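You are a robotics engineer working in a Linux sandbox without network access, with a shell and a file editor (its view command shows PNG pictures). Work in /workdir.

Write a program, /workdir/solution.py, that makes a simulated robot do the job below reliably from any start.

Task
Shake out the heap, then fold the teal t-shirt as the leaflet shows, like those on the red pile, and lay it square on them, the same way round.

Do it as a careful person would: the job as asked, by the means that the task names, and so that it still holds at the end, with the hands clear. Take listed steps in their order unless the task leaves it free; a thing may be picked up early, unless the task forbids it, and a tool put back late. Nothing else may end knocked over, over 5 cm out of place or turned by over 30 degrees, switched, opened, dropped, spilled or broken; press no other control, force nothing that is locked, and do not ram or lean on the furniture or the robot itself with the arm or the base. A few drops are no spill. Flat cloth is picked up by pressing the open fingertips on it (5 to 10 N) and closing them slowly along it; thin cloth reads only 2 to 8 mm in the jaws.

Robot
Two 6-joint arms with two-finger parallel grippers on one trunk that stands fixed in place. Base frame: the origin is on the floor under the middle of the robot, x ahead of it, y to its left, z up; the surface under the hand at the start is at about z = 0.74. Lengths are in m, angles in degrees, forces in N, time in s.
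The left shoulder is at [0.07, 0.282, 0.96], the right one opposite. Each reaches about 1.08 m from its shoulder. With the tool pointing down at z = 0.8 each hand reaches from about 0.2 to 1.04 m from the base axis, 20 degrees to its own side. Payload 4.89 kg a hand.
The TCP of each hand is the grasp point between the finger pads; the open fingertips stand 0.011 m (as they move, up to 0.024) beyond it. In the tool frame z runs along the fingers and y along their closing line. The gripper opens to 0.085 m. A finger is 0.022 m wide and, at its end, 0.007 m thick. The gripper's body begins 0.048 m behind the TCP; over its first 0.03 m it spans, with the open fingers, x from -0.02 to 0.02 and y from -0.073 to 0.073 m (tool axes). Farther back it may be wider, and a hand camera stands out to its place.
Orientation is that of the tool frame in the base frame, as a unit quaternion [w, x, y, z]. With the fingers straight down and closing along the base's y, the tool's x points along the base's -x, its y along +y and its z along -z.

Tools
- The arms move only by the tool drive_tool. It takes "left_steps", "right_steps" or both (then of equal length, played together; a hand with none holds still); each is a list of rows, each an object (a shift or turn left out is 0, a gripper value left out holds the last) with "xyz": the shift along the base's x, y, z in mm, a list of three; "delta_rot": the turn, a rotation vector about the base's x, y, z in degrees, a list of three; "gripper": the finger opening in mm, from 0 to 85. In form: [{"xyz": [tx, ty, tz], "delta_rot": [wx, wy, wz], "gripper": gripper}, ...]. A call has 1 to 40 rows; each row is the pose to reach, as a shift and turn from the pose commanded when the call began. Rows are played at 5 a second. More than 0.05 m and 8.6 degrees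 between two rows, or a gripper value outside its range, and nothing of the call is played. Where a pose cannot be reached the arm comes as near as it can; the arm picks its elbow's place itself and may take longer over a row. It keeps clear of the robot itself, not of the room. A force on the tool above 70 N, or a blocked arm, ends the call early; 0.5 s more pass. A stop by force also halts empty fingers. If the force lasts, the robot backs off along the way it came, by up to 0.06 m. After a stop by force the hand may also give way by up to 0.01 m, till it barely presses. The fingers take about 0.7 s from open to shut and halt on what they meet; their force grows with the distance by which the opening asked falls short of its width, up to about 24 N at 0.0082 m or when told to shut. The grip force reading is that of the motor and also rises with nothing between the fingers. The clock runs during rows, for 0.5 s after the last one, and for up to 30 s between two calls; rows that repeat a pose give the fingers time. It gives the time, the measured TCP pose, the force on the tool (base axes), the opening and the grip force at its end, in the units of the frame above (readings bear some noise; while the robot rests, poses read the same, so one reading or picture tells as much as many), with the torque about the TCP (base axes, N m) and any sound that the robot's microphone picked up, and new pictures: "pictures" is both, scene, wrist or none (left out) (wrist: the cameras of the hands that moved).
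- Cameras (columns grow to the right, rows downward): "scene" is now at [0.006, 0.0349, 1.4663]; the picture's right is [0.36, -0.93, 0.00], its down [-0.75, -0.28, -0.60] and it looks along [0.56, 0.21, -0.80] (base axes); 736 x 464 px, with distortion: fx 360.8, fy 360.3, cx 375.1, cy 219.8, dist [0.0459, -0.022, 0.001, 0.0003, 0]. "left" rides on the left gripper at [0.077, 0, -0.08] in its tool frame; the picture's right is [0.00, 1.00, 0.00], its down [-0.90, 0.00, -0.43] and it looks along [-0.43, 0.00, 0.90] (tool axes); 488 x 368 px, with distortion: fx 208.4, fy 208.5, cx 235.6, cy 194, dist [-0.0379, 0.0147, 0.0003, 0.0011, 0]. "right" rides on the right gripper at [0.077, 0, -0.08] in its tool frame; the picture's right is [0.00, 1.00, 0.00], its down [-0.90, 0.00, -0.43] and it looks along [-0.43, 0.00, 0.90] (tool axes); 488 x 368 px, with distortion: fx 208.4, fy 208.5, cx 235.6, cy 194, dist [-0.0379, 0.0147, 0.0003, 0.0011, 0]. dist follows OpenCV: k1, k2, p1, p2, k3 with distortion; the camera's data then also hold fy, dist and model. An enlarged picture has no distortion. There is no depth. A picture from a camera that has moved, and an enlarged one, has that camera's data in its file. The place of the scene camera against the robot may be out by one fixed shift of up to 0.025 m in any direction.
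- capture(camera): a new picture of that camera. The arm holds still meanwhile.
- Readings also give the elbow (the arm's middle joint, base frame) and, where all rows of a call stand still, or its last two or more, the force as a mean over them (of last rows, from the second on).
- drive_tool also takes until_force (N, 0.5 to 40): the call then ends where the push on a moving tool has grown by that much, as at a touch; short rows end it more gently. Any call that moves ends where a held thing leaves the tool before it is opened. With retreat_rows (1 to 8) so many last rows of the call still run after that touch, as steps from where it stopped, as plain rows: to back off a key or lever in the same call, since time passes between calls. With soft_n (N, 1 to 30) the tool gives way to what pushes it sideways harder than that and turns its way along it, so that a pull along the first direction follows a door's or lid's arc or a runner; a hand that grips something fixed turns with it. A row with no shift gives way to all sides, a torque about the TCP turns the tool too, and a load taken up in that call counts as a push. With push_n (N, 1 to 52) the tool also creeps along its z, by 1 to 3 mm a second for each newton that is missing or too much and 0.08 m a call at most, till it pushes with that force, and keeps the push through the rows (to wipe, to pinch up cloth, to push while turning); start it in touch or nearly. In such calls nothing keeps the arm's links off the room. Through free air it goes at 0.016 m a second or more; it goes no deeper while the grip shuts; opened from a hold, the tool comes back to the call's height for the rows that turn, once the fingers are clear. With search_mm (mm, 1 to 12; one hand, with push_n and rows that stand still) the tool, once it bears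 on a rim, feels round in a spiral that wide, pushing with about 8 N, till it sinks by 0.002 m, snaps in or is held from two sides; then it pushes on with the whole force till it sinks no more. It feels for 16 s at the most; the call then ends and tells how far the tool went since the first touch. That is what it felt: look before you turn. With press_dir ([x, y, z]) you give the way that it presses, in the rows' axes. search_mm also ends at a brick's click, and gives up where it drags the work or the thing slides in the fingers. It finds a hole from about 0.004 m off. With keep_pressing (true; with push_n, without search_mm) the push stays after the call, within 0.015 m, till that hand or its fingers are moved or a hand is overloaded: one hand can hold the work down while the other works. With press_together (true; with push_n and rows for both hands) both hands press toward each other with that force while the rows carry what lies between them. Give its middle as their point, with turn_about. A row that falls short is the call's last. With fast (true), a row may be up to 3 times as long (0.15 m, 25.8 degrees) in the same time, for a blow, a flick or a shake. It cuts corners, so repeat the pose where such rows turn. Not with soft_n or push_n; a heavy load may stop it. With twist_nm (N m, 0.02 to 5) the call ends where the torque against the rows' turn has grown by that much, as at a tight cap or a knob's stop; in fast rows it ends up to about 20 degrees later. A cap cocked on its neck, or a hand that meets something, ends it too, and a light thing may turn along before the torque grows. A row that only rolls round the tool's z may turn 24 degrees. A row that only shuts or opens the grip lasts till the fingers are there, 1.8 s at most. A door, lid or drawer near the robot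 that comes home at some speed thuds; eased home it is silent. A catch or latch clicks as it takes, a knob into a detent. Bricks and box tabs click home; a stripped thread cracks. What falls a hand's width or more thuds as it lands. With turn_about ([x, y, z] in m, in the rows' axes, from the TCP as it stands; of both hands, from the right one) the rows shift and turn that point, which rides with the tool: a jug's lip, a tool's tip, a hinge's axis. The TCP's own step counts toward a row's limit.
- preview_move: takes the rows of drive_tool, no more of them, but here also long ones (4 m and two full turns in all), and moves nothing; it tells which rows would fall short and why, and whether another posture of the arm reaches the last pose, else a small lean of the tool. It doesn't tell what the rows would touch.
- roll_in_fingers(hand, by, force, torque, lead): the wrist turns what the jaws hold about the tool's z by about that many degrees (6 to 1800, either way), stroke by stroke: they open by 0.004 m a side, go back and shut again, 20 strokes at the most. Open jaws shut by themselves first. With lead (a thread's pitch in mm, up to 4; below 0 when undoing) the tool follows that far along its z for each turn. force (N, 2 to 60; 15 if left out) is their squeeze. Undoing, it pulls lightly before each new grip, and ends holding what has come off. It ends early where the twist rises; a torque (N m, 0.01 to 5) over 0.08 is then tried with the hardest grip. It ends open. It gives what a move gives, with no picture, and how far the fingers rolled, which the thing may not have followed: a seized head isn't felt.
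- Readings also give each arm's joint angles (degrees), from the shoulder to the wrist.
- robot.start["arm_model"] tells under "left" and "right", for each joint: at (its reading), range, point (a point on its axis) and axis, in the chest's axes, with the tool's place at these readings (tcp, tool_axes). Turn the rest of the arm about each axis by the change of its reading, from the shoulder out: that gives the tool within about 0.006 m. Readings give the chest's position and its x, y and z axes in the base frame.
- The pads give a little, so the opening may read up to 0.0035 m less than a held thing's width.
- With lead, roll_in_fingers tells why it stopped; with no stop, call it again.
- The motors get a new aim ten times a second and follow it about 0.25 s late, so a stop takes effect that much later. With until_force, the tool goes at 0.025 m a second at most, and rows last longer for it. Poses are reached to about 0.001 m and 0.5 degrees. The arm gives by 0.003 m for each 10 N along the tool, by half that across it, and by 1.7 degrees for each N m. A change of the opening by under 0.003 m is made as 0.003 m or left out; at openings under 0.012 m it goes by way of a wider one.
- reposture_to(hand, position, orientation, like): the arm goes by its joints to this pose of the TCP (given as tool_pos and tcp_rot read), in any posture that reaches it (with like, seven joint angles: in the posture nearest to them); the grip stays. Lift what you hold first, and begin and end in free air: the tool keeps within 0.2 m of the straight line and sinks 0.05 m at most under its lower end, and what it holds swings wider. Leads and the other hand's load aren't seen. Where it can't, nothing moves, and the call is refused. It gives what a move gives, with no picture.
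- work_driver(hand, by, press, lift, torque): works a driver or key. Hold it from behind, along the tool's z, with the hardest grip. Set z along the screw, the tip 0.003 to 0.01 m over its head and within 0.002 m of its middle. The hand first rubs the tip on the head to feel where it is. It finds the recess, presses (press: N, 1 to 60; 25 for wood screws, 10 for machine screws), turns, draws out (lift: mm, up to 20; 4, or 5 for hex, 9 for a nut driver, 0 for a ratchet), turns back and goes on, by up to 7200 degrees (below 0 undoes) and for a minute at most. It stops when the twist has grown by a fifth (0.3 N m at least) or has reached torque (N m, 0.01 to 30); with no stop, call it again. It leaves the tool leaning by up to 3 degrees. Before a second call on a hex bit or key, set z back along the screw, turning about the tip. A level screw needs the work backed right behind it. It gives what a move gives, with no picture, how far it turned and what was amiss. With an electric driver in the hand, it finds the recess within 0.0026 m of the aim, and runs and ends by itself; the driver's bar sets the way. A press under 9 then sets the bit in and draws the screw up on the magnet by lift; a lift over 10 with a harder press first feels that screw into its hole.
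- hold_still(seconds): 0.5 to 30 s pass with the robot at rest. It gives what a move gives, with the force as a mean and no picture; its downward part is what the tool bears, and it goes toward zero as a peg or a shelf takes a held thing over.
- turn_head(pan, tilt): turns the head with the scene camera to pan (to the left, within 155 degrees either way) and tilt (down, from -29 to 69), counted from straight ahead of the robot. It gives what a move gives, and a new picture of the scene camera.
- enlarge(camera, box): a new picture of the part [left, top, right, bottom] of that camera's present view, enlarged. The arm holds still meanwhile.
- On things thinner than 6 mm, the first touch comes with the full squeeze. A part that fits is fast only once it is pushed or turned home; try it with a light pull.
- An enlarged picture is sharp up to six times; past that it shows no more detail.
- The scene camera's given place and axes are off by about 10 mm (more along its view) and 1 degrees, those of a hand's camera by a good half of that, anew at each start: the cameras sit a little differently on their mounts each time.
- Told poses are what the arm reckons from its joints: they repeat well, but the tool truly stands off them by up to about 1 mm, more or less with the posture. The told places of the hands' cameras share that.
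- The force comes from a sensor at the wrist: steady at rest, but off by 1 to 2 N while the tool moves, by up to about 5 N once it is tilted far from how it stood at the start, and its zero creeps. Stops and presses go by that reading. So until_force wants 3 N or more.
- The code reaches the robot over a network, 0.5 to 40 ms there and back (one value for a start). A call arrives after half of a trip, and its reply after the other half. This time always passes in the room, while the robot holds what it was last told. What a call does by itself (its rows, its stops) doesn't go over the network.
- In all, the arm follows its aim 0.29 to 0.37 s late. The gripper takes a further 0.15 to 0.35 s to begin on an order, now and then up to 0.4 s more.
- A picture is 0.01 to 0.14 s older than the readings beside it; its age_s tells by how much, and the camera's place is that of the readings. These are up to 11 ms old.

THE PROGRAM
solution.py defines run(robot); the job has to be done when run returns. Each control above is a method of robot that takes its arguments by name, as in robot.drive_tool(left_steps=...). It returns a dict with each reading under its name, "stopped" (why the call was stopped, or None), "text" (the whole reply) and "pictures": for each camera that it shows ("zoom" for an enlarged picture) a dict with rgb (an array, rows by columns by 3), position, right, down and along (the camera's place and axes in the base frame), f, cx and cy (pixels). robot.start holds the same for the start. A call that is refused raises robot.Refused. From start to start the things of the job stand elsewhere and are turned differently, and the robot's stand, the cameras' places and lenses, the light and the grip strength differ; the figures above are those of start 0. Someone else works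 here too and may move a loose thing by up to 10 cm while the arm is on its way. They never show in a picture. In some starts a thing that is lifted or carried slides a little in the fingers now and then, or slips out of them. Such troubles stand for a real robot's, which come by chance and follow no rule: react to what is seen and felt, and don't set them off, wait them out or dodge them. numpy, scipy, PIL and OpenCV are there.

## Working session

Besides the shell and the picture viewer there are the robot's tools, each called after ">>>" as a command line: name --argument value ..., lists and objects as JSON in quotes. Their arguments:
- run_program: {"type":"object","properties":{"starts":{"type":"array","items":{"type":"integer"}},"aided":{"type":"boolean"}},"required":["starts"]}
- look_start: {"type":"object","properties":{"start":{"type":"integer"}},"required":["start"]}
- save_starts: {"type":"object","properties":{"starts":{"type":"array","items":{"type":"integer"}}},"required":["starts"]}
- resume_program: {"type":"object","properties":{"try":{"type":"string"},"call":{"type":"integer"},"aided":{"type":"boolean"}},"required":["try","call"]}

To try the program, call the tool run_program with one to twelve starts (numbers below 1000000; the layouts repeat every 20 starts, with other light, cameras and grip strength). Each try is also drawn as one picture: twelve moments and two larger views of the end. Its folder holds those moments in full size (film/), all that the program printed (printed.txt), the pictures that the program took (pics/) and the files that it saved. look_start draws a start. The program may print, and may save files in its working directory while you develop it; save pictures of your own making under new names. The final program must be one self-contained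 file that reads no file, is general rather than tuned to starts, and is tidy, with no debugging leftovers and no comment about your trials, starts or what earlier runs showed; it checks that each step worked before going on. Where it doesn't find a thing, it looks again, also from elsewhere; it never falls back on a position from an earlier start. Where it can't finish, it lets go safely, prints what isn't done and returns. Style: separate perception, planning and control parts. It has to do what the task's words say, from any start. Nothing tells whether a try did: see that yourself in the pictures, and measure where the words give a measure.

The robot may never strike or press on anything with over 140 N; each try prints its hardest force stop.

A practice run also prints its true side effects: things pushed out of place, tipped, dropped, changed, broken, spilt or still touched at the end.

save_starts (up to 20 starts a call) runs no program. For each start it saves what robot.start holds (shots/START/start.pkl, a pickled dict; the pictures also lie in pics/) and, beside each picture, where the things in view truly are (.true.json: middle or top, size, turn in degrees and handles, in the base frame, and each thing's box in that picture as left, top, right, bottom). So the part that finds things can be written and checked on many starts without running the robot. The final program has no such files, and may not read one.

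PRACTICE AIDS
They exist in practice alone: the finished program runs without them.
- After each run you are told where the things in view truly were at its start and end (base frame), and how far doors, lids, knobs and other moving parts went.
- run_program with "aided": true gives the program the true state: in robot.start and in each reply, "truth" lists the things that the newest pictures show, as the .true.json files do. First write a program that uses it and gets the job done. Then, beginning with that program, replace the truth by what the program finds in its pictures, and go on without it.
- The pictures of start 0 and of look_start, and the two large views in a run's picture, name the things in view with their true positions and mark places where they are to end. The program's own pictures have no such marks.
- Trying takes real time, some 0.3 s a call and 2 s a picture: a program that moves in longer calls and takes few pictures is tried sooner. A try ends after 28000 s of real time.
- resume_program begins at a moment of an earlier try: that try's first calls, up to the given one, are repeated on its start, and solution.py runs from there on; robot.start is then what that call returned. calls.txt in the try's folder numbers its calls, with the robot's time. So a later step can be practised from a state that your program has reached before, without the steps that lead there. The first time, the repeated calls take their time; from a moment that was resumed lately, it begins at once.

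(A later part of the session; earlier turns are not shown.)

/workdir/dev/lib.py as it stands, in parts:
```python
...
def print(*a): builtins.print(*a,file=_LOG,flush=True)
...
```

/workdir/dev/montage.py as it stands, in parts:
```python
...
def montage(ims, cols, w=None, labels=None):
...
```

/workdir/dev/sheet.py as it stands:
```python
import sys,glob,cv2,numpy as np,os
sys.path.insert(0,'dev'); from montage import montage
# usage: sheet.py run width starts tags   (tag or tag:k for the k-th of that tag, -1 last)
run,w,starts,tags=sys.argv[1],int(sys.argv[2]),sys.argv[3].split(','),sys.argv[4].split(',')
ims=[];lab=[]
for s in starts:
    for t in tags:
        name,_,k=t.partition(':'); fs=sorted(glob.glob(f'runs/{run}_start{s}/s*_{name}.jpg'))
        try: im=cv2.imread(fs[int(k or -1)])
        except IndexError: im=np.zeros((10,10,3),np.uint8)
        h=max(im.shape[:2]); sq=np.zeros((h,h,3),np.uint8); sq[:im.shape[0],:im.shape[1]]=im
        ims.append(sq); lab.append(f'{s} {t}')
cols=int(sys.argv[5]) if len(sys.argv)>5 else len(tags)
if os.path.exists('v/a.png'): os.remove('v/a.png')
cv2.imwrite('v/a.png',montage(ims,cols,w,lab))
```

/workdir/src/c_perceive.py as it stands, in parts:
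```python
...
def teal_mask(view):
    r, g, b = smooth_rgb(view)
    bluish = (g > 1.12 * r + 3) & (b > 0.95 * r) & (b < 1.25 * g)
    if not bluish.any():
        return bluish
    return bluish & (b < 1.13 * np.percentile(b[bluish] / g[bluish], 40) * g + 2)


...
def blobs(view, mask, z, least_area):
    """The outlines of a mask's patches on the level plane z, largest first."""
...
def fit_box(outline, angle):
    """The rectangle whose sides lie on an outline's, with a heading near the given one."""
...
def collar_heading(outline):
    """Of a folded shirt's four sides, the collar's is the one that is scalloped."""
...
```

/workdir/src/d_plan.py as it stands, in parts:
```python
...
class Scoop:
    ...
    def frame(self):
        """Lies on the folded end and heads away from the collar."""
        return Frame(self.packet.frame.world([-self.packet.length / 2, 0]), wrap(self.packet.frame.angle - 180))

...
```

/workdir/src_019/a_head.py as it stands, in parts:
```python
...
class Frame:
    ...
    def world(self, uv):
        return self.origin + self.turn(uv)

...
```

```bash
cd /workdir; python dev/sheet.py 020 500 100,104,120 twist:-1,held,hanging 3; grep -E "cal " runs/020_start100/log.txt | cut -c1-300; ls runs/020_start100/film runs/020_start100/pics | head -40; tail -5 runs/020_start100/calls.txt | cut -c1-200
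```

```text
  cal [ 11.779   0.53  -28.979  11.338  -4.624  12.791] Table(near=np.float64(0.24800000000000016), far=np.float64(0.9480000000000007), left=np.float64(0.5960000000000014), width=1.2) pile left -0.10607853966446393 leaflet left -0.14005611094440037 ridge [ 0.884 -0.158  1.005]
runs/020_start100/film:
00_0s.png
01_12s.png
02_33s.png
03_53s.png
04_76s.png
05_96s.png
06_125s.png
07_144s.png
08_175s.png
09_201s.png
10_246s.png
11_305s.png

runs/020_start100/pics:
000_left.json
000_left.png
000_right.json
000_right.png
000_scene.json
000_scene.png
001_scene.json
001_scene.png
004_zoom.json
004_zoom.png
005_zoom.json
005_zoom.png
009_zoom.json
009_zoom.png
010_zoom.json
010_zoom.png
013_zoom.json
013_zoom.png
014_zoom.json
014_zoom.png
016_scene.json
016_scene.png
017_scene.json
017_scene.png
018_zoom.json
181 300.2 s capture
182 302.9 s drive_tool
183 302.9 s capture
184 304.9 s drive_tool
185 304.9 s enlarge
```

View /workdir/v/a.png

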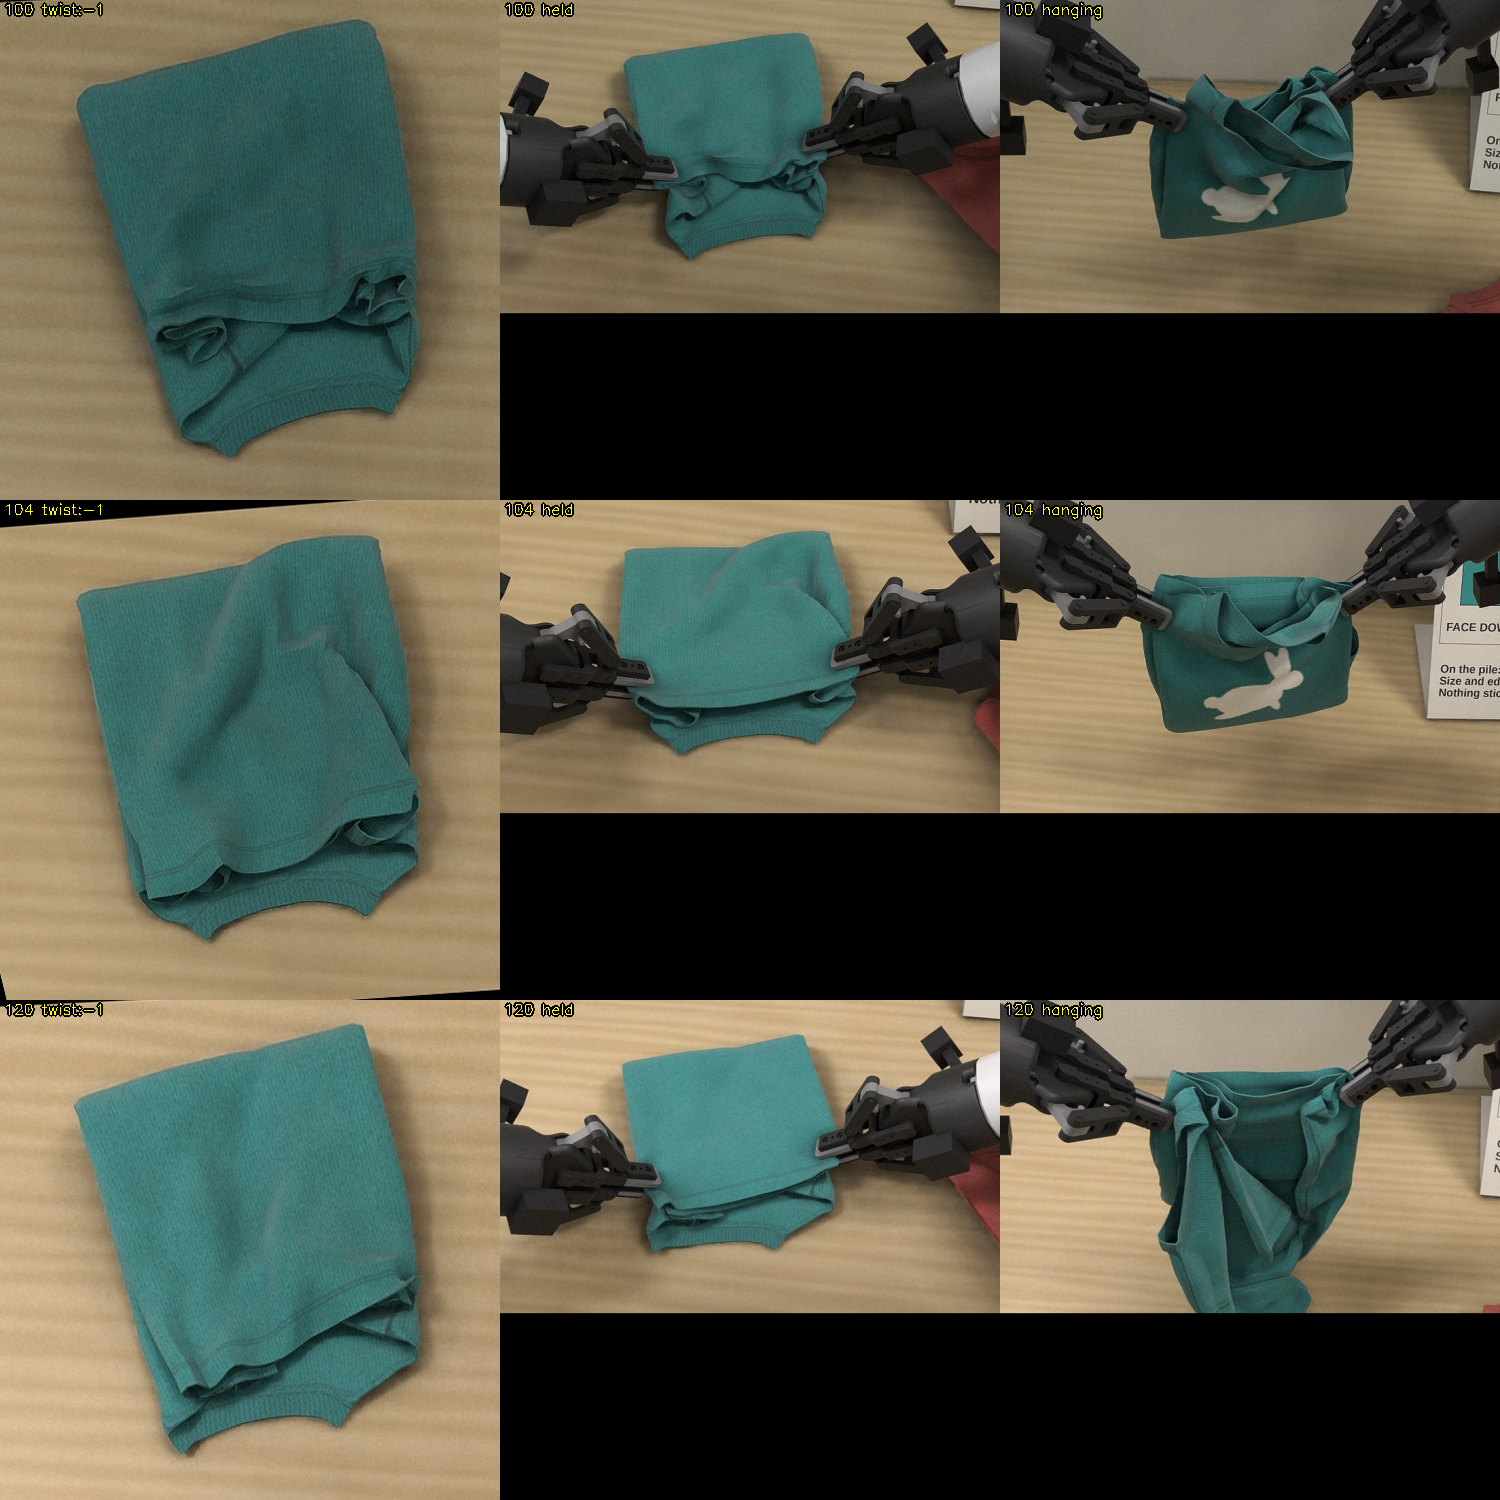

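```bash
cd /workdir; python dev/sheet.py 020 240 100,102,104,107,109,111,118,120,127,138 side:-1,packet:0,packet:1,packet:2,twist:0,twist:-1 6
```

```text
(no output)
```

View /workdir/v/a.png

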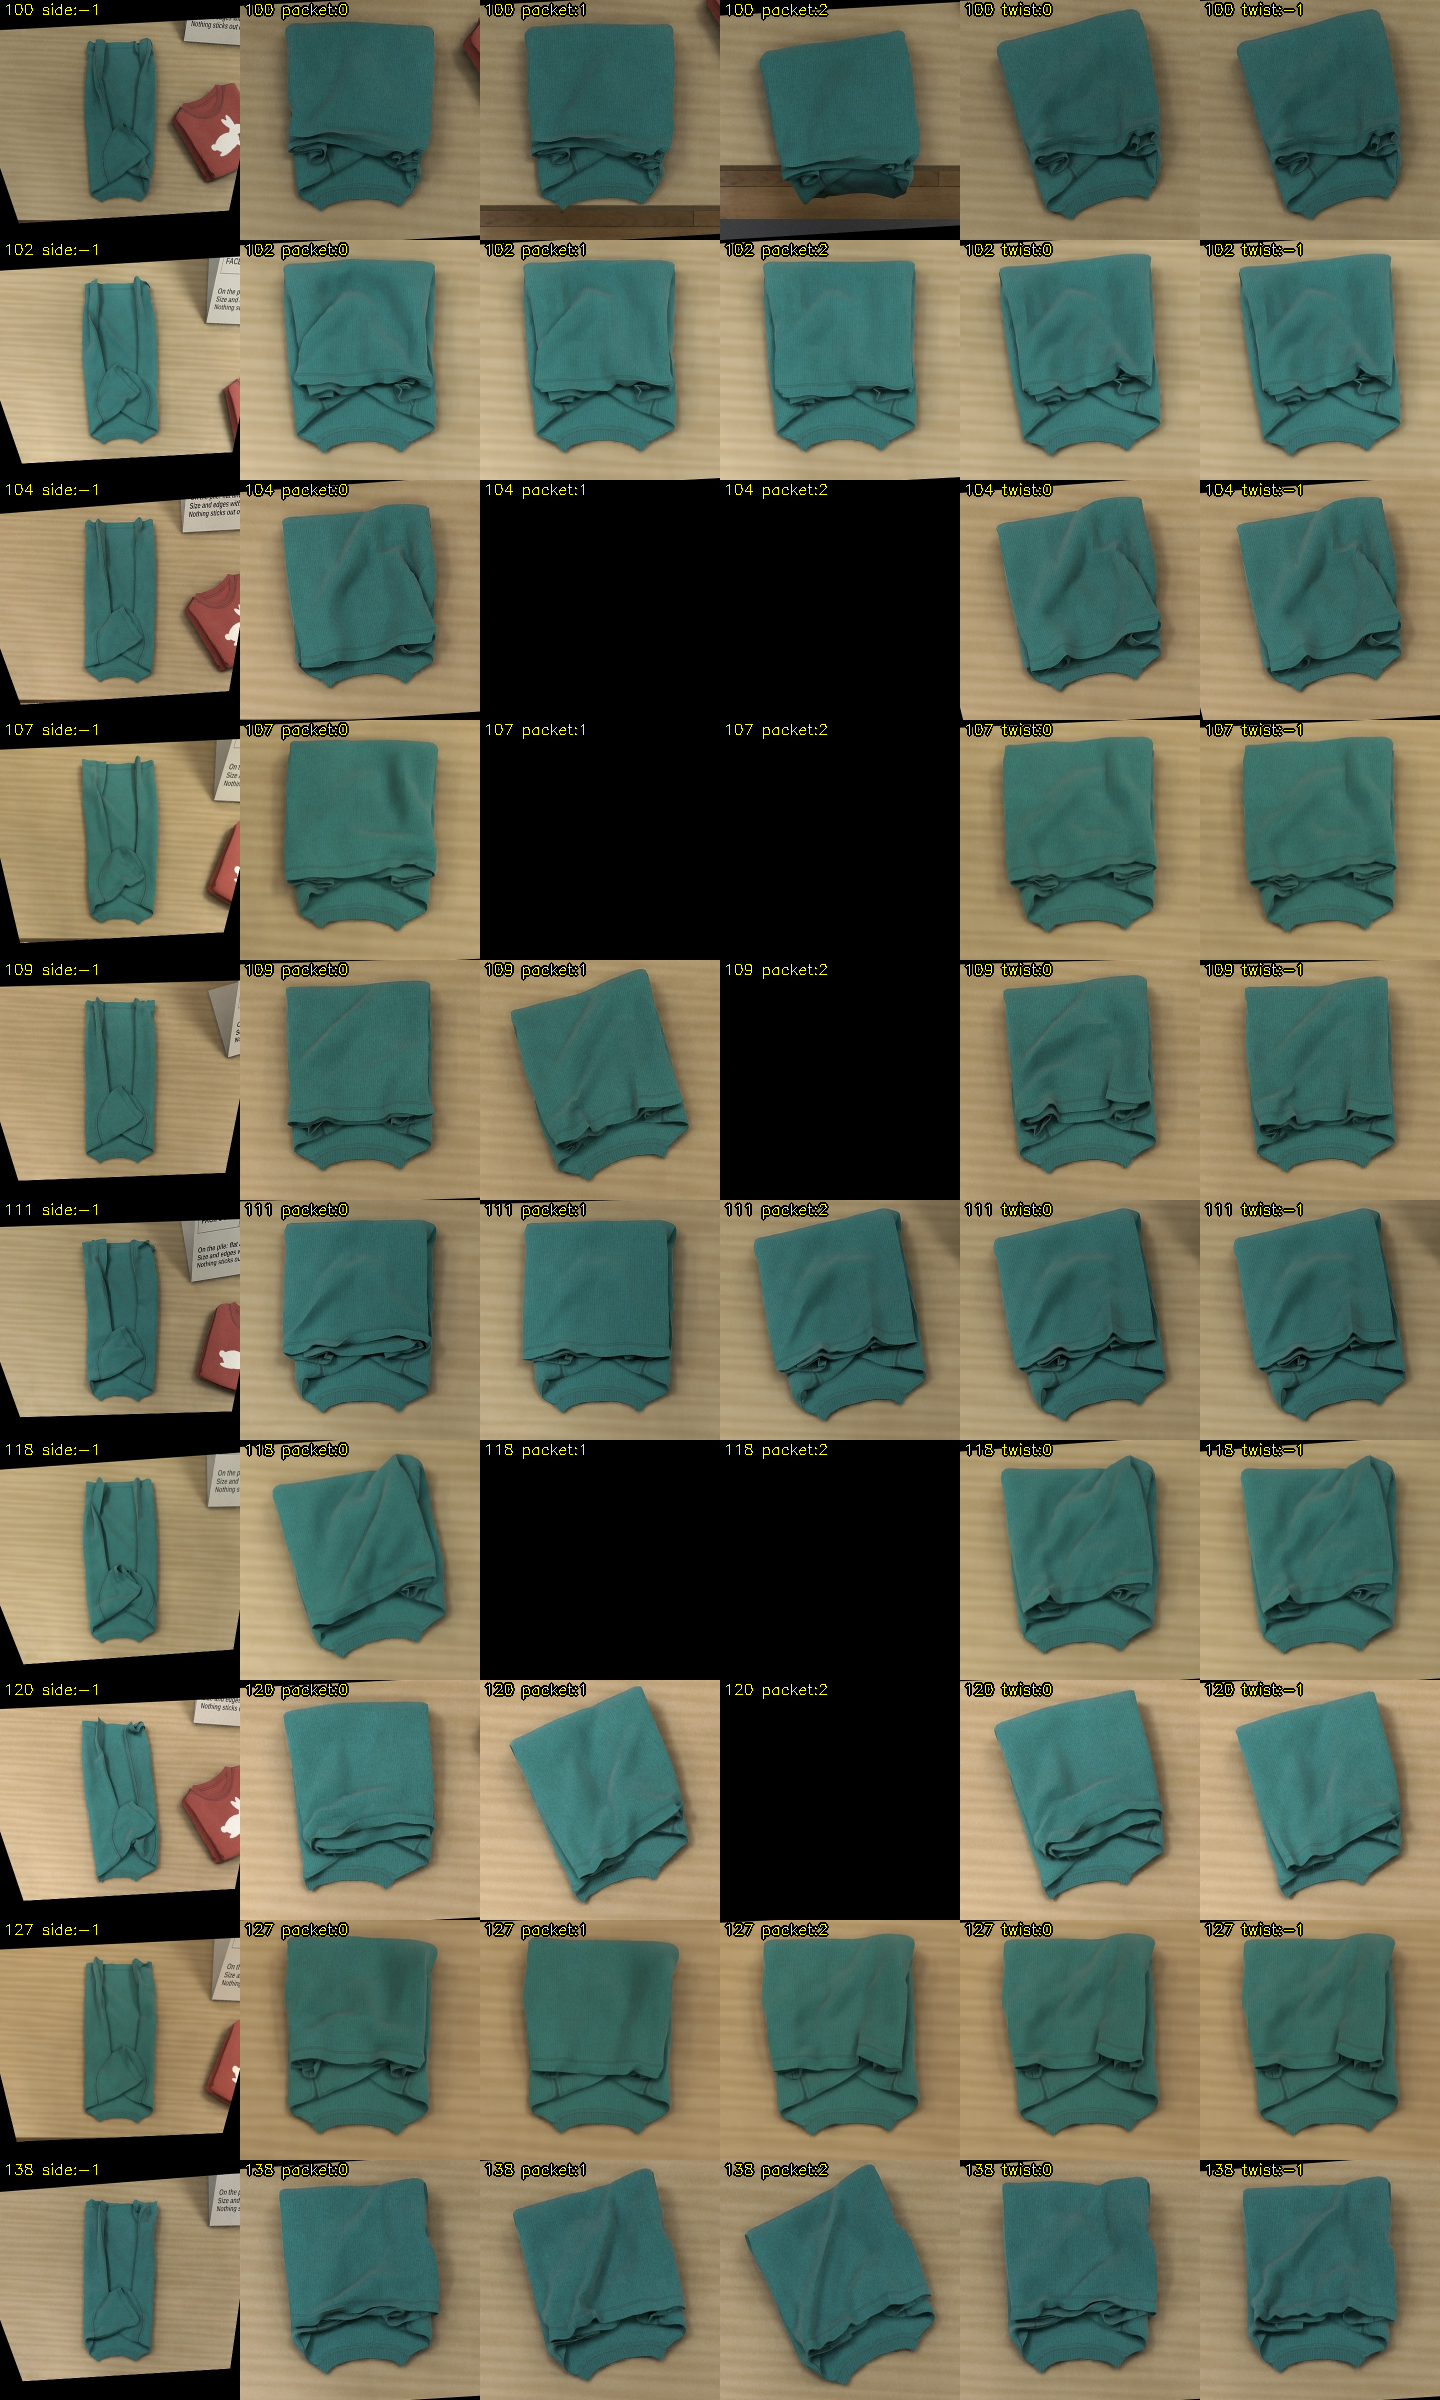

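```bash
cd /workdir; ls runs | sed 's/_start/ /' | awk '{a[$1]=a[$1]" "$2} END{for(k in a)print k,a[k]}' | sort; for r in 014 015 016 017 019; do d=$(ls -d runs/${r}_* | head -1); echo == $r; grep -nE "STROKE|def fold_hem" -A0 $d/solution.py | cut -c1-200; grep -A6 "def fold_hem" $d/solution.py | cut -c1-160; tail -8 $d/solution.py | cut -c1-260; done; ls runs/*/s*released.jpg | wc -l
```

```text
002  3
003  3
004  0 14 3 5
005  1 10 12 13 14 16 17 19 3 5 6 8
006  0 10 11 12 13 16 17 19 2 3 5 7
007  3
008  0 10 11 12 13 16 17 2 3 5 6 7
009  0 10 11 12 13 16 2 3 4 5 7 9
010  5
011  10
012  0 11 12 13 14 16 19 2 3 5 7 8
013  0 1 11 14 15 18 2 3 4 5 7 9
014  0 7
015  1 10 12 13 14 16 17 19 3 5 6 8
016  21 23 25 26 28 30 32 33 34 36 37 39
017  41 43 45 46 48 50 52 53 54 56 57 59
018  3
019  60 62 63 64 67 69 70 71 75 78 82 89
020  100 102 104 107 109 111 115 118 120 127 131 138
== 014
    out=[]
    for lean in (120,105,90):
        P=Pose(np.array([0.64,0.15,1.15]),attitude(0,lean,180)); x,y,z,w=P.rot.as_quat()
        try: r=robot.reposture_to(hand='left',position=P.tcp.tolist(),orientation=[w,x,y,z])
        except robot.Refused as e: print(e); continue
        out.append(robot.capture(camera='left')['pictures']['left']); cv2.imwrite('hand.png',out[0]['rgb'][...,::-1]); break
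    out.append(robot.turn_head(pan=0,tilt=0)['pictures']['scene']); cv2.imwrite('head.png',out[-1]['rgb'][...,::-1])
    pickle.dump(out,open('up.pkl','wb'))
== 015
808:CUFF_STROKE = (0.018, 0.014)
809:HEM_STROKE = (0.022, 0.017)
--
1437:        self.arms.move({hand: sleeve.stroke(CUFF_STROKE)}, 0.12)
--
1449:    def fold_hem(self, strip):
--
1454:        self.arms.move({hand: stroke_way(edge - 0.085 * onward, edge + 0.005 * onward, flaps[hand].grasp.yaw, HEM_STROKE)
    def fold_hem(self, strip):
        flaps = hem_flaps(strip)
        self.fold(flaps, 0.007)
        onward = strip.frame.turn([1, 0])
        edges = {hand: flap.mirrored(flap.grasp.edge) for hand, flap in flaps.items()}
        self.arms.move({hand: stroke_way(edge - 0.085 * onward, edge + 0.005 * onward, flaps[hand].grasp.yaw, HEM_STROKE)
                        for hand, edge in edges.items()}, 0.1)
    except TimeUp: log('TIME UP')
    except Exception:
        import traceback; log(traceback.format_exc())
    log('END')
COMMON=dict(ONCE=True,cap=200)
def _v(apart,width,rim,slow=False,**k): return dict(HEM_APART=apart,HEM_JAWS=dict(width=width/1000,rim=rim/1000),HEM_SLOW=(24,18,13) if slow else (),**k)
VAR={1:_v(.074,30,6),3:_v(.074,30,6),13:_v(.074,30,6),8:_v(.074,38,6),5:_v(.074,38,6),14:_v(.078,30,6,True),6:_v(.070,34,8),10:_v(.078,34,6),
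 12:_v(.066,40,8),16:_v(.074,30,6,True),17:_v(.074,34,8,True),19:_v(.070,30,10)}
== 016
808:CUFF_STROKE = (0.018, 0.014)
809:HEM_STROKE = (0.022, 0.017)
--
1463:        self.arms.move({hand: sleeve.stroke(CUFF_STROKE)}, 0.12)
--
1475:    def fold_hem(self, strip):
--
1480:        self.arms.move({hand: stroke_way(edge - 0.085 * onward, edge + 0.005 * onward, flaps[hand].grasp.yaw, HEM_STROKE)
    def fold_hem(self, strip):
        flaps = hem_flaps(strip)
        self.fold(flaps, 0.007, 0.0029)
        onward = strip.frame.turn([1, 0])
        edges = {hand: flap.mirrored(flap.grasp.edge) for hand, flap in flaps.items()}
        self.arms.move({hand: stroke_way(edge - 0.085 * onward, edge + 0.005 * onward, flaps[hand].grasp.yaw, HEM_STROKE)
                        for hand, edge in edges.items()}, 0.1)
    except TimeUp: log('TIME UP')
    except Exception:
        import traceback; log(traceback.format_exc())
    log('END')
COMMON=dict(ONCE=True,cap=175,MOST_SMOOTHINGS=2)
def _v(touch,back,sq,**k): return dict(LAY_TOUCH=touch/1000,TWIST_BACK=back,SQUARING=sq,**k)
VAR={1:_v(15,10,True),3:_v(15,10,True),13:_v(15,10,True),8:_v(15,16,False,TWIST_LAG=14),5:_v(5,10,False),14:_v(5,16,True,TWIST_LAG=14),6:_v(15,10,True,SQUARING_V=.098),10:_v(20,10,False,PACKET_SLACK=0.005),
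 12:_v(5,20,True,SQUARING_Z=-0.003,TWIST_LAG=16),16:_v(15,16,True,PACKET_SLACK=0.005),17:_v(10,10,True,SQUARING_V=.098),19:_v(10,6,False,PACKET_SLACK=0.001)}
== 017
809:CUFF_STROKE = (0.018, 0.014)
810:HEM_STROKE = (0.022, 0.017)
811:HEM_STROKE_FROM = 0.085
--
1463:        self.arms.move({hand: sleeve.stroke(CUFF_STROKE)}, 0.12)
--
1475:    def fold_hem(self, strip):
--
1480:        if HEM_STROKE: self.arms.move({hand: stroke_way(edge - HEM_STROKE_FROM * onward, edge + 0.005 * onward, flaps[hand].grasp.yaw, HEM_STROKE)
--
1672:def _v(p,stroke,start=.085,**k): return dict(SCOOP_PATH=p,HEM_STROKE=stroke,HEM_STROKE_FROM=start,**k)
    def fold_hem(self, strip):
        flaps = hem_flaps(strip)
        self.fold(flaps, 0.007, 0.0029)
        onward = strip.frame.turn([1, 0])
        edges = {hand: flap.mirrored(flap.grasp.edge) for hand, flap in flaps.items()}
        if HEM_STROKE: self.arms.move({hand: stroke_way(edge - HEM_STROKE_FROM * onward, edge + 0.005 * onward, flaps[hand].grasp.yaw, HEM_STROKE)
                        for hand, edge in edges.items()}, 0.1)
P5=[(22,0,42),(22,8,30),(22,12,16),(14,14,14),(14,14,6)]
P6=[(34,0,46),(30,12,46),(20,15,20),(16,15,12),(16,15,6)]
P7=[(20,0,42),(20,4,30),(17,6,16),(13,6,10),(13,6,6)]
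P8=[(26,0,48),(26,22,48),(18,24,30),(13,24,12),(13,24,6)]
def _v(p,stroke,start=.085,**k): return dict(SCOOP_PATH=p,HEM_STROKE=stroke,HEM_STROKE_FROM=start,**k)
UPR=((0.012,0.008),(0.03,0.025),(0.03,0.06))
VAR={1:_v(P1,None),3:_v(P2,(.03,.02),.055),5:_v(P3,(.026,.02),.05,HEM_RELEASE=UPR),6:_v(P4,None,HEM_RELEASE=UPR),8:_v(P5,(.032,.022)),10:_v(P6,(.022,.017),.045),
 12:_v(P7,None),13:_v(P8,(.03,.02),.055,HEM_RELEASE=UPR),14:_v(P1,(.032,.024),.06),16:_v(P2,None,HEM_RELEASE=UPR),17:_v(P4,(.026,.02),.05),19:_v(P5,(.022,.017))}
== 019
801:CUFF_STROKE = (0.018, 0.014)  # the fingertips' heights at the start and the end of a stroke
802:HEM_STROKES = [(0.03, 0.021), (0.025, 0.018), (0.022, 0.017)]
--
1228:        elif self.strokes < len(HEM_STROKES) and crease_share(self.view, shape) > SMOOTH_SHARE:
--
1257:        mendable = self.strokes < len(HEM_STROKES) or crease_share(self.view, packet) < CREASED_SHARE
--
1473:        self.arms.move({hand: sleeve.stroke(CUFF_STROKE)}, 0.12)
--
1485:    def fold_hem(self, strip):
--
1492:        ways = hem_stroke_ways(hem, HEM_STROKES[self.strokes])
    def fold_hem(self, strip):
        self.strokes = 0
        self.fold(hem_flaps(strip), 0.007, 0.0029)
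        self.stroke_hem(Frame(strip.frame.world([2 * FOLD_U, 0]), strip.frame.angle))

    def stroke_hem(self, hem):
        """Each stroke goes a little lower than the one before."""
        import traceback; log(traceback.format_exc())
    log('END')
COMMON=dict(ONCE=False,cap=380)
QA=[(26,0,48),(26,22,48),(18,24,30),(15,24,12),(15,24,6)]
QB=[(30,0,48),(30,28,48),(22,30,30),(17,30,12),(17,30,6)]
QC=[(28,0,48),(26,22,48),(23,24,30),(21,24,12),(21,24,6)]
QD=[(34,0,50),(32,20,50),(24,32,40),(18,36,24),(16,36,10),(16,36,6)]
VAR={k:dict(SCOOP_PATH=q) for q,ks in((QA,(0,7,3)),(QB,(2,18)),(QC,(9,11,10)),(QD,(4,15))) for k in ks}
12
```

```bash
cd /workdir; python dev/sheet.py 017 240 41,43,45,46,48,50,52,53,54,56,57,59 released,packet:0,twist:-1 6
```

```text
(no output)
```

View /workdir/v/a.png

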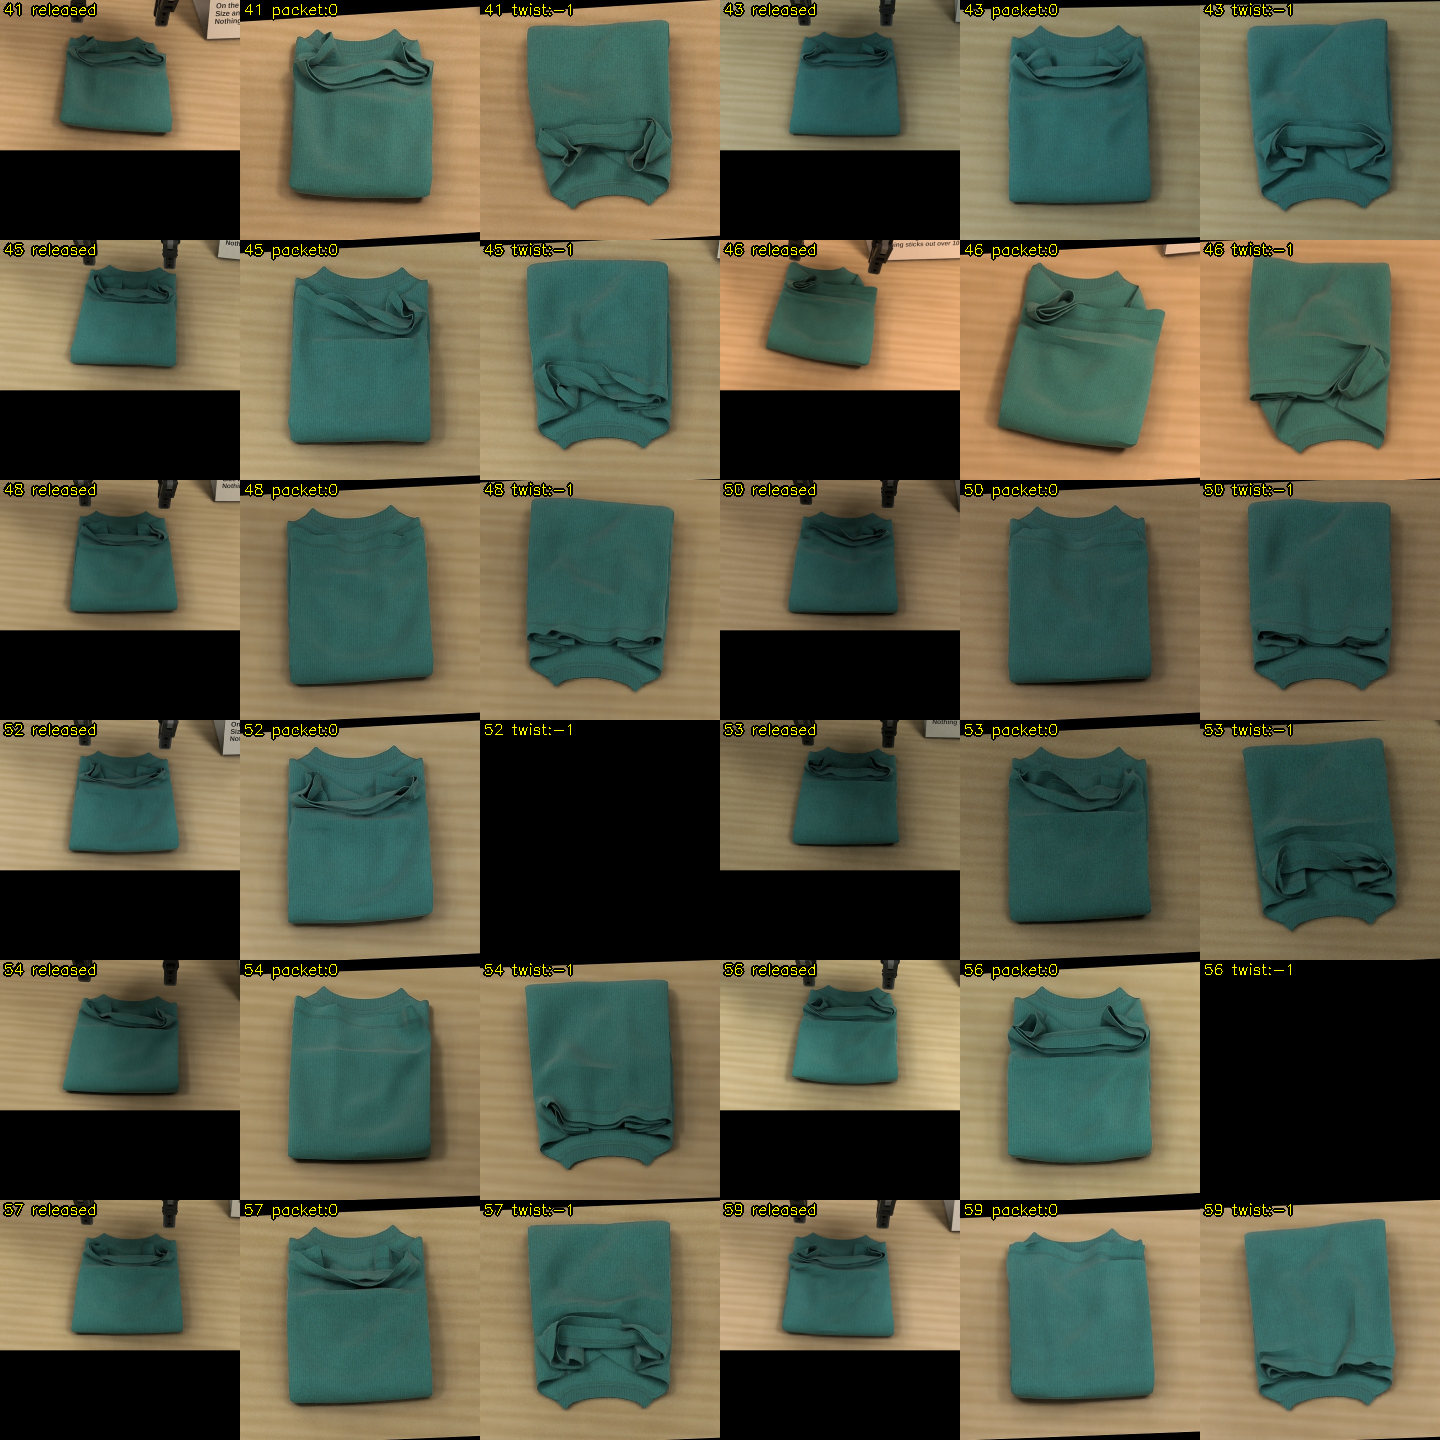

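```bash
cd /workdir; cat dev/rep.py | head -60; cat dev/t8.py | head -40; ls dev
```

```text
import sys,re,ast,glob,numpy as np
run=sys.argv[1]
for s in sys.argv[2].split(','):
    L=open(f'runs/{run}_start{s}/log.txt').read().split('\n'); out=[]; last=None; stage=''
    for l in L:
        m=re.search(r'TRUE (\[\[.*?\]\]) (\[.*?\]) top (\S+) open (\S+) box (.*)',l)
        if m: last=(np.array(ast.literal_eval(m[1])),np.array(ast.literal_eval(m[2])),float(m[3]),float(m[4]),np.array(ast.literal_eval(m[5])))
        if l.startswith('> '): stage=l[2:]
        def T():
            b=last[4][:,:2]; d=np.linalg.norm(b-np.roll(b,1,0),axis=1); d=sorted([(d[0]+d[2])/2,(d[1]+d[3])/2])
            return 'true %.3fx%.3f top %.3f'%(d[1],d[0],last[2])
        f=[float(x) for x in re.findall(r'(?:length|width)=np.float64\(([^)]*)\)',l)]
        if l.strip().startswith('Box('): out.append('pk %.3fx%.3f'%tuple(f)+(' '+T() if last else ''))
        if l.strip().startswith('[Box(') and len(f)==4: out.append('wr %.3fx%.3f'%((f[0]+f[2])/2,(f[1]+f[3])/2)+(' '+T() if last and last[2]>0.79 else ''))
        if l.startswith('!!'): out.append(l[:90])
    print(s,L[0][:150]); print('   ',' | '.join(out))
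import sys,re,ast,numpy as np
np.set_printoptions(precision=0,suppress=True,linewidth=200)
run=sys.argv[1]
for s in sys.argv[2].split(','):
    L=open(f'runs/{run}_start{s}/log.txt').read().split('\n'); last=None; print('==',s)
    for l in L:
        m=re.search(r'TRUE (\[\[.*?\]\]) (\[.*?\]) top (\S+) open (\S+) box (.*)',l)
        if m: last=(np.array(ast.literal_eval(m[1])),np.array(ast.literal_eval(m[2])),float(m[3]),float(m[4]),np.array(ast.literal_eval(m[5])))
        if (l.startswith('> as_packet') or 'ONPILE' in l) and last:
            own,neck,top,_,box=last
            d=np.linalg.norm(box[:,:2]-neck[:2],axis=1); k=np.argsort(-d)[:2]; a,b=box[k]; o=(a+b)/2
            t=(b-a)[:2]/np.linalg.norm((b-a)[:2]); n=np.array([-t[1],t[0]]); n*=np.sign(n@(neck-o)[:2])
            f=lambda p:((p-o)[...,:2]@n*1000)
            z0=0.74 if top<0.8 else 0.782
            print('  ',l[:16].strip().ljust(16),'hem',f(own[:2]),'z',(own[:2,2]-z0)*1000,'tips',f(own[2:]),'neck %.0f z %.0f'%(f(neck),(neck[2]-z0)*1000),'front box',f(box[np.argsort(d)[:2]]),'z',(box[np.argsort(d)[:2],2]-z0)*1000,'back z',(box[k,2]-z0)*1000,'top %.0f'%((top-z0)*1000))
all.py
build.sh
c1.py
c2.py
dry.py
e1.py
e2.py
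e3.py
e4.py
e5.py
ed.py
flow.py
hook.py
ik.py
last_dev_solution.py
lib.py
montage.py
p1.py
pin.py
rep.py
s3.py
sheet.py
t1.py
t10.py
t2.py
t3.py
t4.py
t5.py
t6.py
t7.py
t8.py
t9.py
var.py
vis.py
wrap.py
```

```bash
cd /workdir; cat dev/lib.py; cat > dev/t11.py <<'E'
import sys,glob,re,cv2,numpy as np
sys.path.insert(0,'dev'); from montage import montage
exec(''.join(open(f).read() for f in sorted(glob.glob('src/[a-d]_*.py'))))
class Top:
    def __init__(s,f): s.rgb=cv2.imread(f)[...,::-1].copy()
    def project(s,p): p=np.asarray(p); return ((0.16-p[...,:2])/(0.32/480))[...,::-1]
    def on_plane(s,px,z): return (0.16-np.asarray(px,float)*(0.32/480))[:,::-1]
    def rays(s,px): return np.tile([0,0,-1.],(len(px),1))
def prof(view,packet):
    us=np.arange(0.025,0.2,0.001)
    uv=np.stack(np.meshgrid(us-packet.length/2,np.arange(0.02-packet.width/2,packet.width/2-0.02,0.001)),-1)
    px=view.project(packet.frame.world(uv)).astype(np.float32)
    g=cv2.remap(view.rgb[...,1].astype(np.float32),px[...,0],px[...,1],cv2.INTER_LINEAR); g=ndimage.gaussian_filter(g,1.0)
    d=(g<0.75*ndimage.grey_closing(g,size=15))
    return [d[:,us<e].mean() for e in (0.14,0.15,0.16,0.17)]
ims=[];lab=[]
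for run in sys.argv[1].split(','):
  for f in sorted(glob.glob(f'runs/{run}_*/s*_packet.jpg')+glob.glob(f'runs/{run}_*/s*_twist.jpg')):
    v=Top(f); o=blobs(v,teal_mask(v),0,0.01)
    if not o: continue
    b=fit_box(o[0],collar_heading(o[0])); p=prof(v,b)
    if max(p)<0.004: continue
    ims.append((p[1],cv2.imread(f),f.split('/')[1][9:]+' '+' '.join('%d'%(x*1000) for x in p)))
ims.sort(key=lambda x:-x[0]); print(len(ims))
cv2.imwrite('v/a.png',montage([i[1] for i in ims[:72]],8,200,[i[2] for i in ims[:72]]))
E
python dev/t11.py 017,019,020
```

```text
import time, math
import numpy as np, cv2
from scipy.spatial.transform import Rotation as Rot, Slerp
DOWN = Rot.from_quat([0,1,0,0])
def ori(yaw=0., tilt=0., toward=0.):
    """fingers down, turned by yaw about z; then fingertips swung by tilt toward the azimuth `toward`"""
    a=math.radians(toward)
    return Rot.from_rotvec(math.radians(tilt)*np.array([math.sin(a),-math.cos(a),0]))*Rot.from_euler('z',yaw,degrees=True)*DOWN
import builtins
_LOG=open('log.txt','w')
def print(*a): builtins.print(*a,file=_LOG,flush=True)
class B:
    def __init__(s,robot):
        s.r=robot; s.last=robot.start; s.t0=time.time()
    def pos(s,h): return np.array(s.last[h+'_tool_pos'],float)
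    def rot(s,h):
        w,x,y,z=s.last[h+'_tcp_rot']; return Rot.from_quat([x,y,z,w])
    def log(s,tag):
        l=s.last
        print(f"{tag} t={l['time_s']} real={time.time()-s.t0:.0f} stop={l['stopped']}",*[f"{h[0]}:{np.round(l[h+'_tool_pos'],3).tolist()} F{l[h+'_ft_force']} o={l[h+'_opening']*1000:.1f} g={l[h+'_grip_force']}" for h in('left','right')])
        extra=[x for x in l['text'].split('\n') if not x.startswith(('left_','right_','chest','head','time_s','left joints','right joints'))]
        if extra: print('    >>',extra)
    def rows(s,h,poses):
        p0,R0=s.pos(h),s.rot(h); out=[]
        for p,R,g in poses:
            row={'xyz':((np.array(p)-p0)*1000).tolist(),'delta_rot':(R*R0.inv()).as_rotvec(degrees=True).tolist()}
            if g is not None: row['gripper']=float(g)
            out.append(row)
        return out
    def play(s,tracks,tag='',**kw):
        n=len(next(iter(tracks.values())))
        for i in range(0,n,40):
            s.last=s.r.drive_tool(**{h+'_steps':s.rows(h,t[i:i+40]) for h,t in tracks.items()},**kw)
            if s.last['stopped']: break
        s.log(tag); return s.last
    def tracks(s,ways,step=0.04,dstep=8.0,minrows=1):
        """ways: hand -> list of (p,R,g) waypoints, same length"""
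        cur={h:(s.pos(h),s.rot(h)) for h in ways}; out={h:[] for h in ways}
        for k in range(len(next(iter(ways.values())))):
            n=minrows; tg={}
            for h in ways:
                p,R,g=ways[h][k]
                p=cur[h][0] if p is None else np.array(p,float); R=cur[h][1] if R is None else R
                tg[h]=(p,R,g)
                n=max(n,math.ceil(np.linalg.norm(p-cur[h][0])/step-1e-6),math.ceil(np.degrees((R*cur[h][1].inv()).magnitude())/dstep-1e-6))
            for h in ways:
                p,R,g=tg[h]; rv=(R*cur[h][1].inv()).as_rotvec()
                for i in range(1,n+1):
                    out[h].append((cur[h][0]+(p-cur[h][0])*i/n,Rot.from_rotvec(rv*i/n)*cur[h][1],g))
                cur[h]=(p,R)
        return out
    def go(s,tag='go',step=0.045,dstep=8.0,minrows=1,kw={},**ways):
        ways={h:(w if isinstance(w,list) else [w]) for h,w in ways.items()}
        return s.play(s.tracks(ways,step,dstep,minrows),tag,**kw)
    def grip(s,tag,seq,kw={},hands=('left','right')):
        return s.play({h:[(s.pos(h),s.rot(h),g) for g in seq] for h in hands},tag,**kw)
    def zoom(s,pt,half=0.15,cam=None):
        pic=cam or s.scene
        d=np.array(pt)-pic['position']; z=d@pic['along']
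        u=pic['cx']+pic['f']*(d@pic['right'])/z; v=pic['cy']+pic['f']*(d@pic['down'])/z; w=pic['f']*half/z
        r=s.r.enlarge(camera='scene',box=[int(max(0,u-w)),int(max(0,v-w*.63)),int(min(735,u+w)),int(min(463,v+w*.63))])
        return r
    def head(s,pan,tilt):
        s.last=s.r.turn_head(pan=pan,tilt=tilt); s.scene=s.last['pictures']['scene']; return s.last
    def truth(s,r,name='teal'):
        for t in r.get('truth',[]):
            if t['name'].startswith(name): return t
TABLE=0.74; TIP=0.024
def unit(v): v=np.array(v,float); return v/np.linalg.norm(v)
def az(v): return math.degrees(math.atan2(v[1],v[0]))
def wrap(a,c=0,p=360): return (a-c+p/2)%p-p/2+c
def v3(p,z): return np.array([p[0],p[1],z],float)
def tcp(tip,R): return np.array(tip,float)-R.apply([0,0,TIP])
def tipof(b,h): return b.pos(h)+b.rot(h).apply([0,0,TIP])
def yaw_for(n,near):
    return wrap(az(n)-90,near,180)
def pinch(b,g,w=30,force=7,pics='wrist',h0=0.012,seq=None):
    """g: hand -> (tip xy, R)"""
    b.go('over',**{h:(tcp(v3(p,0.80),R),R,w) for h,(p,R) in g.items()})
    b.go('near',**{h:(tcp(v3(p,TABLE+h0),R),R,w) for h,(p,R) in g.items()})
    b.grip('pinch',seq or [w,w,w,w*.7,w*.4,0,0],kw=dict(push_n=force,press_dir=[0,0,-1],pictures=pics),hands=list(g))
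def park(b):
    b.go('park',left=([0.45,0.42,1.0],ori(0),None),right=([0.45,-0.42,1.0],ori(0),None),step=0.1,dstep=20,kw=dict(fast=True))
def look(b,c,half=0.42):
    t=b.truth(b.zoom(c,half)); print(t); return t
64
```

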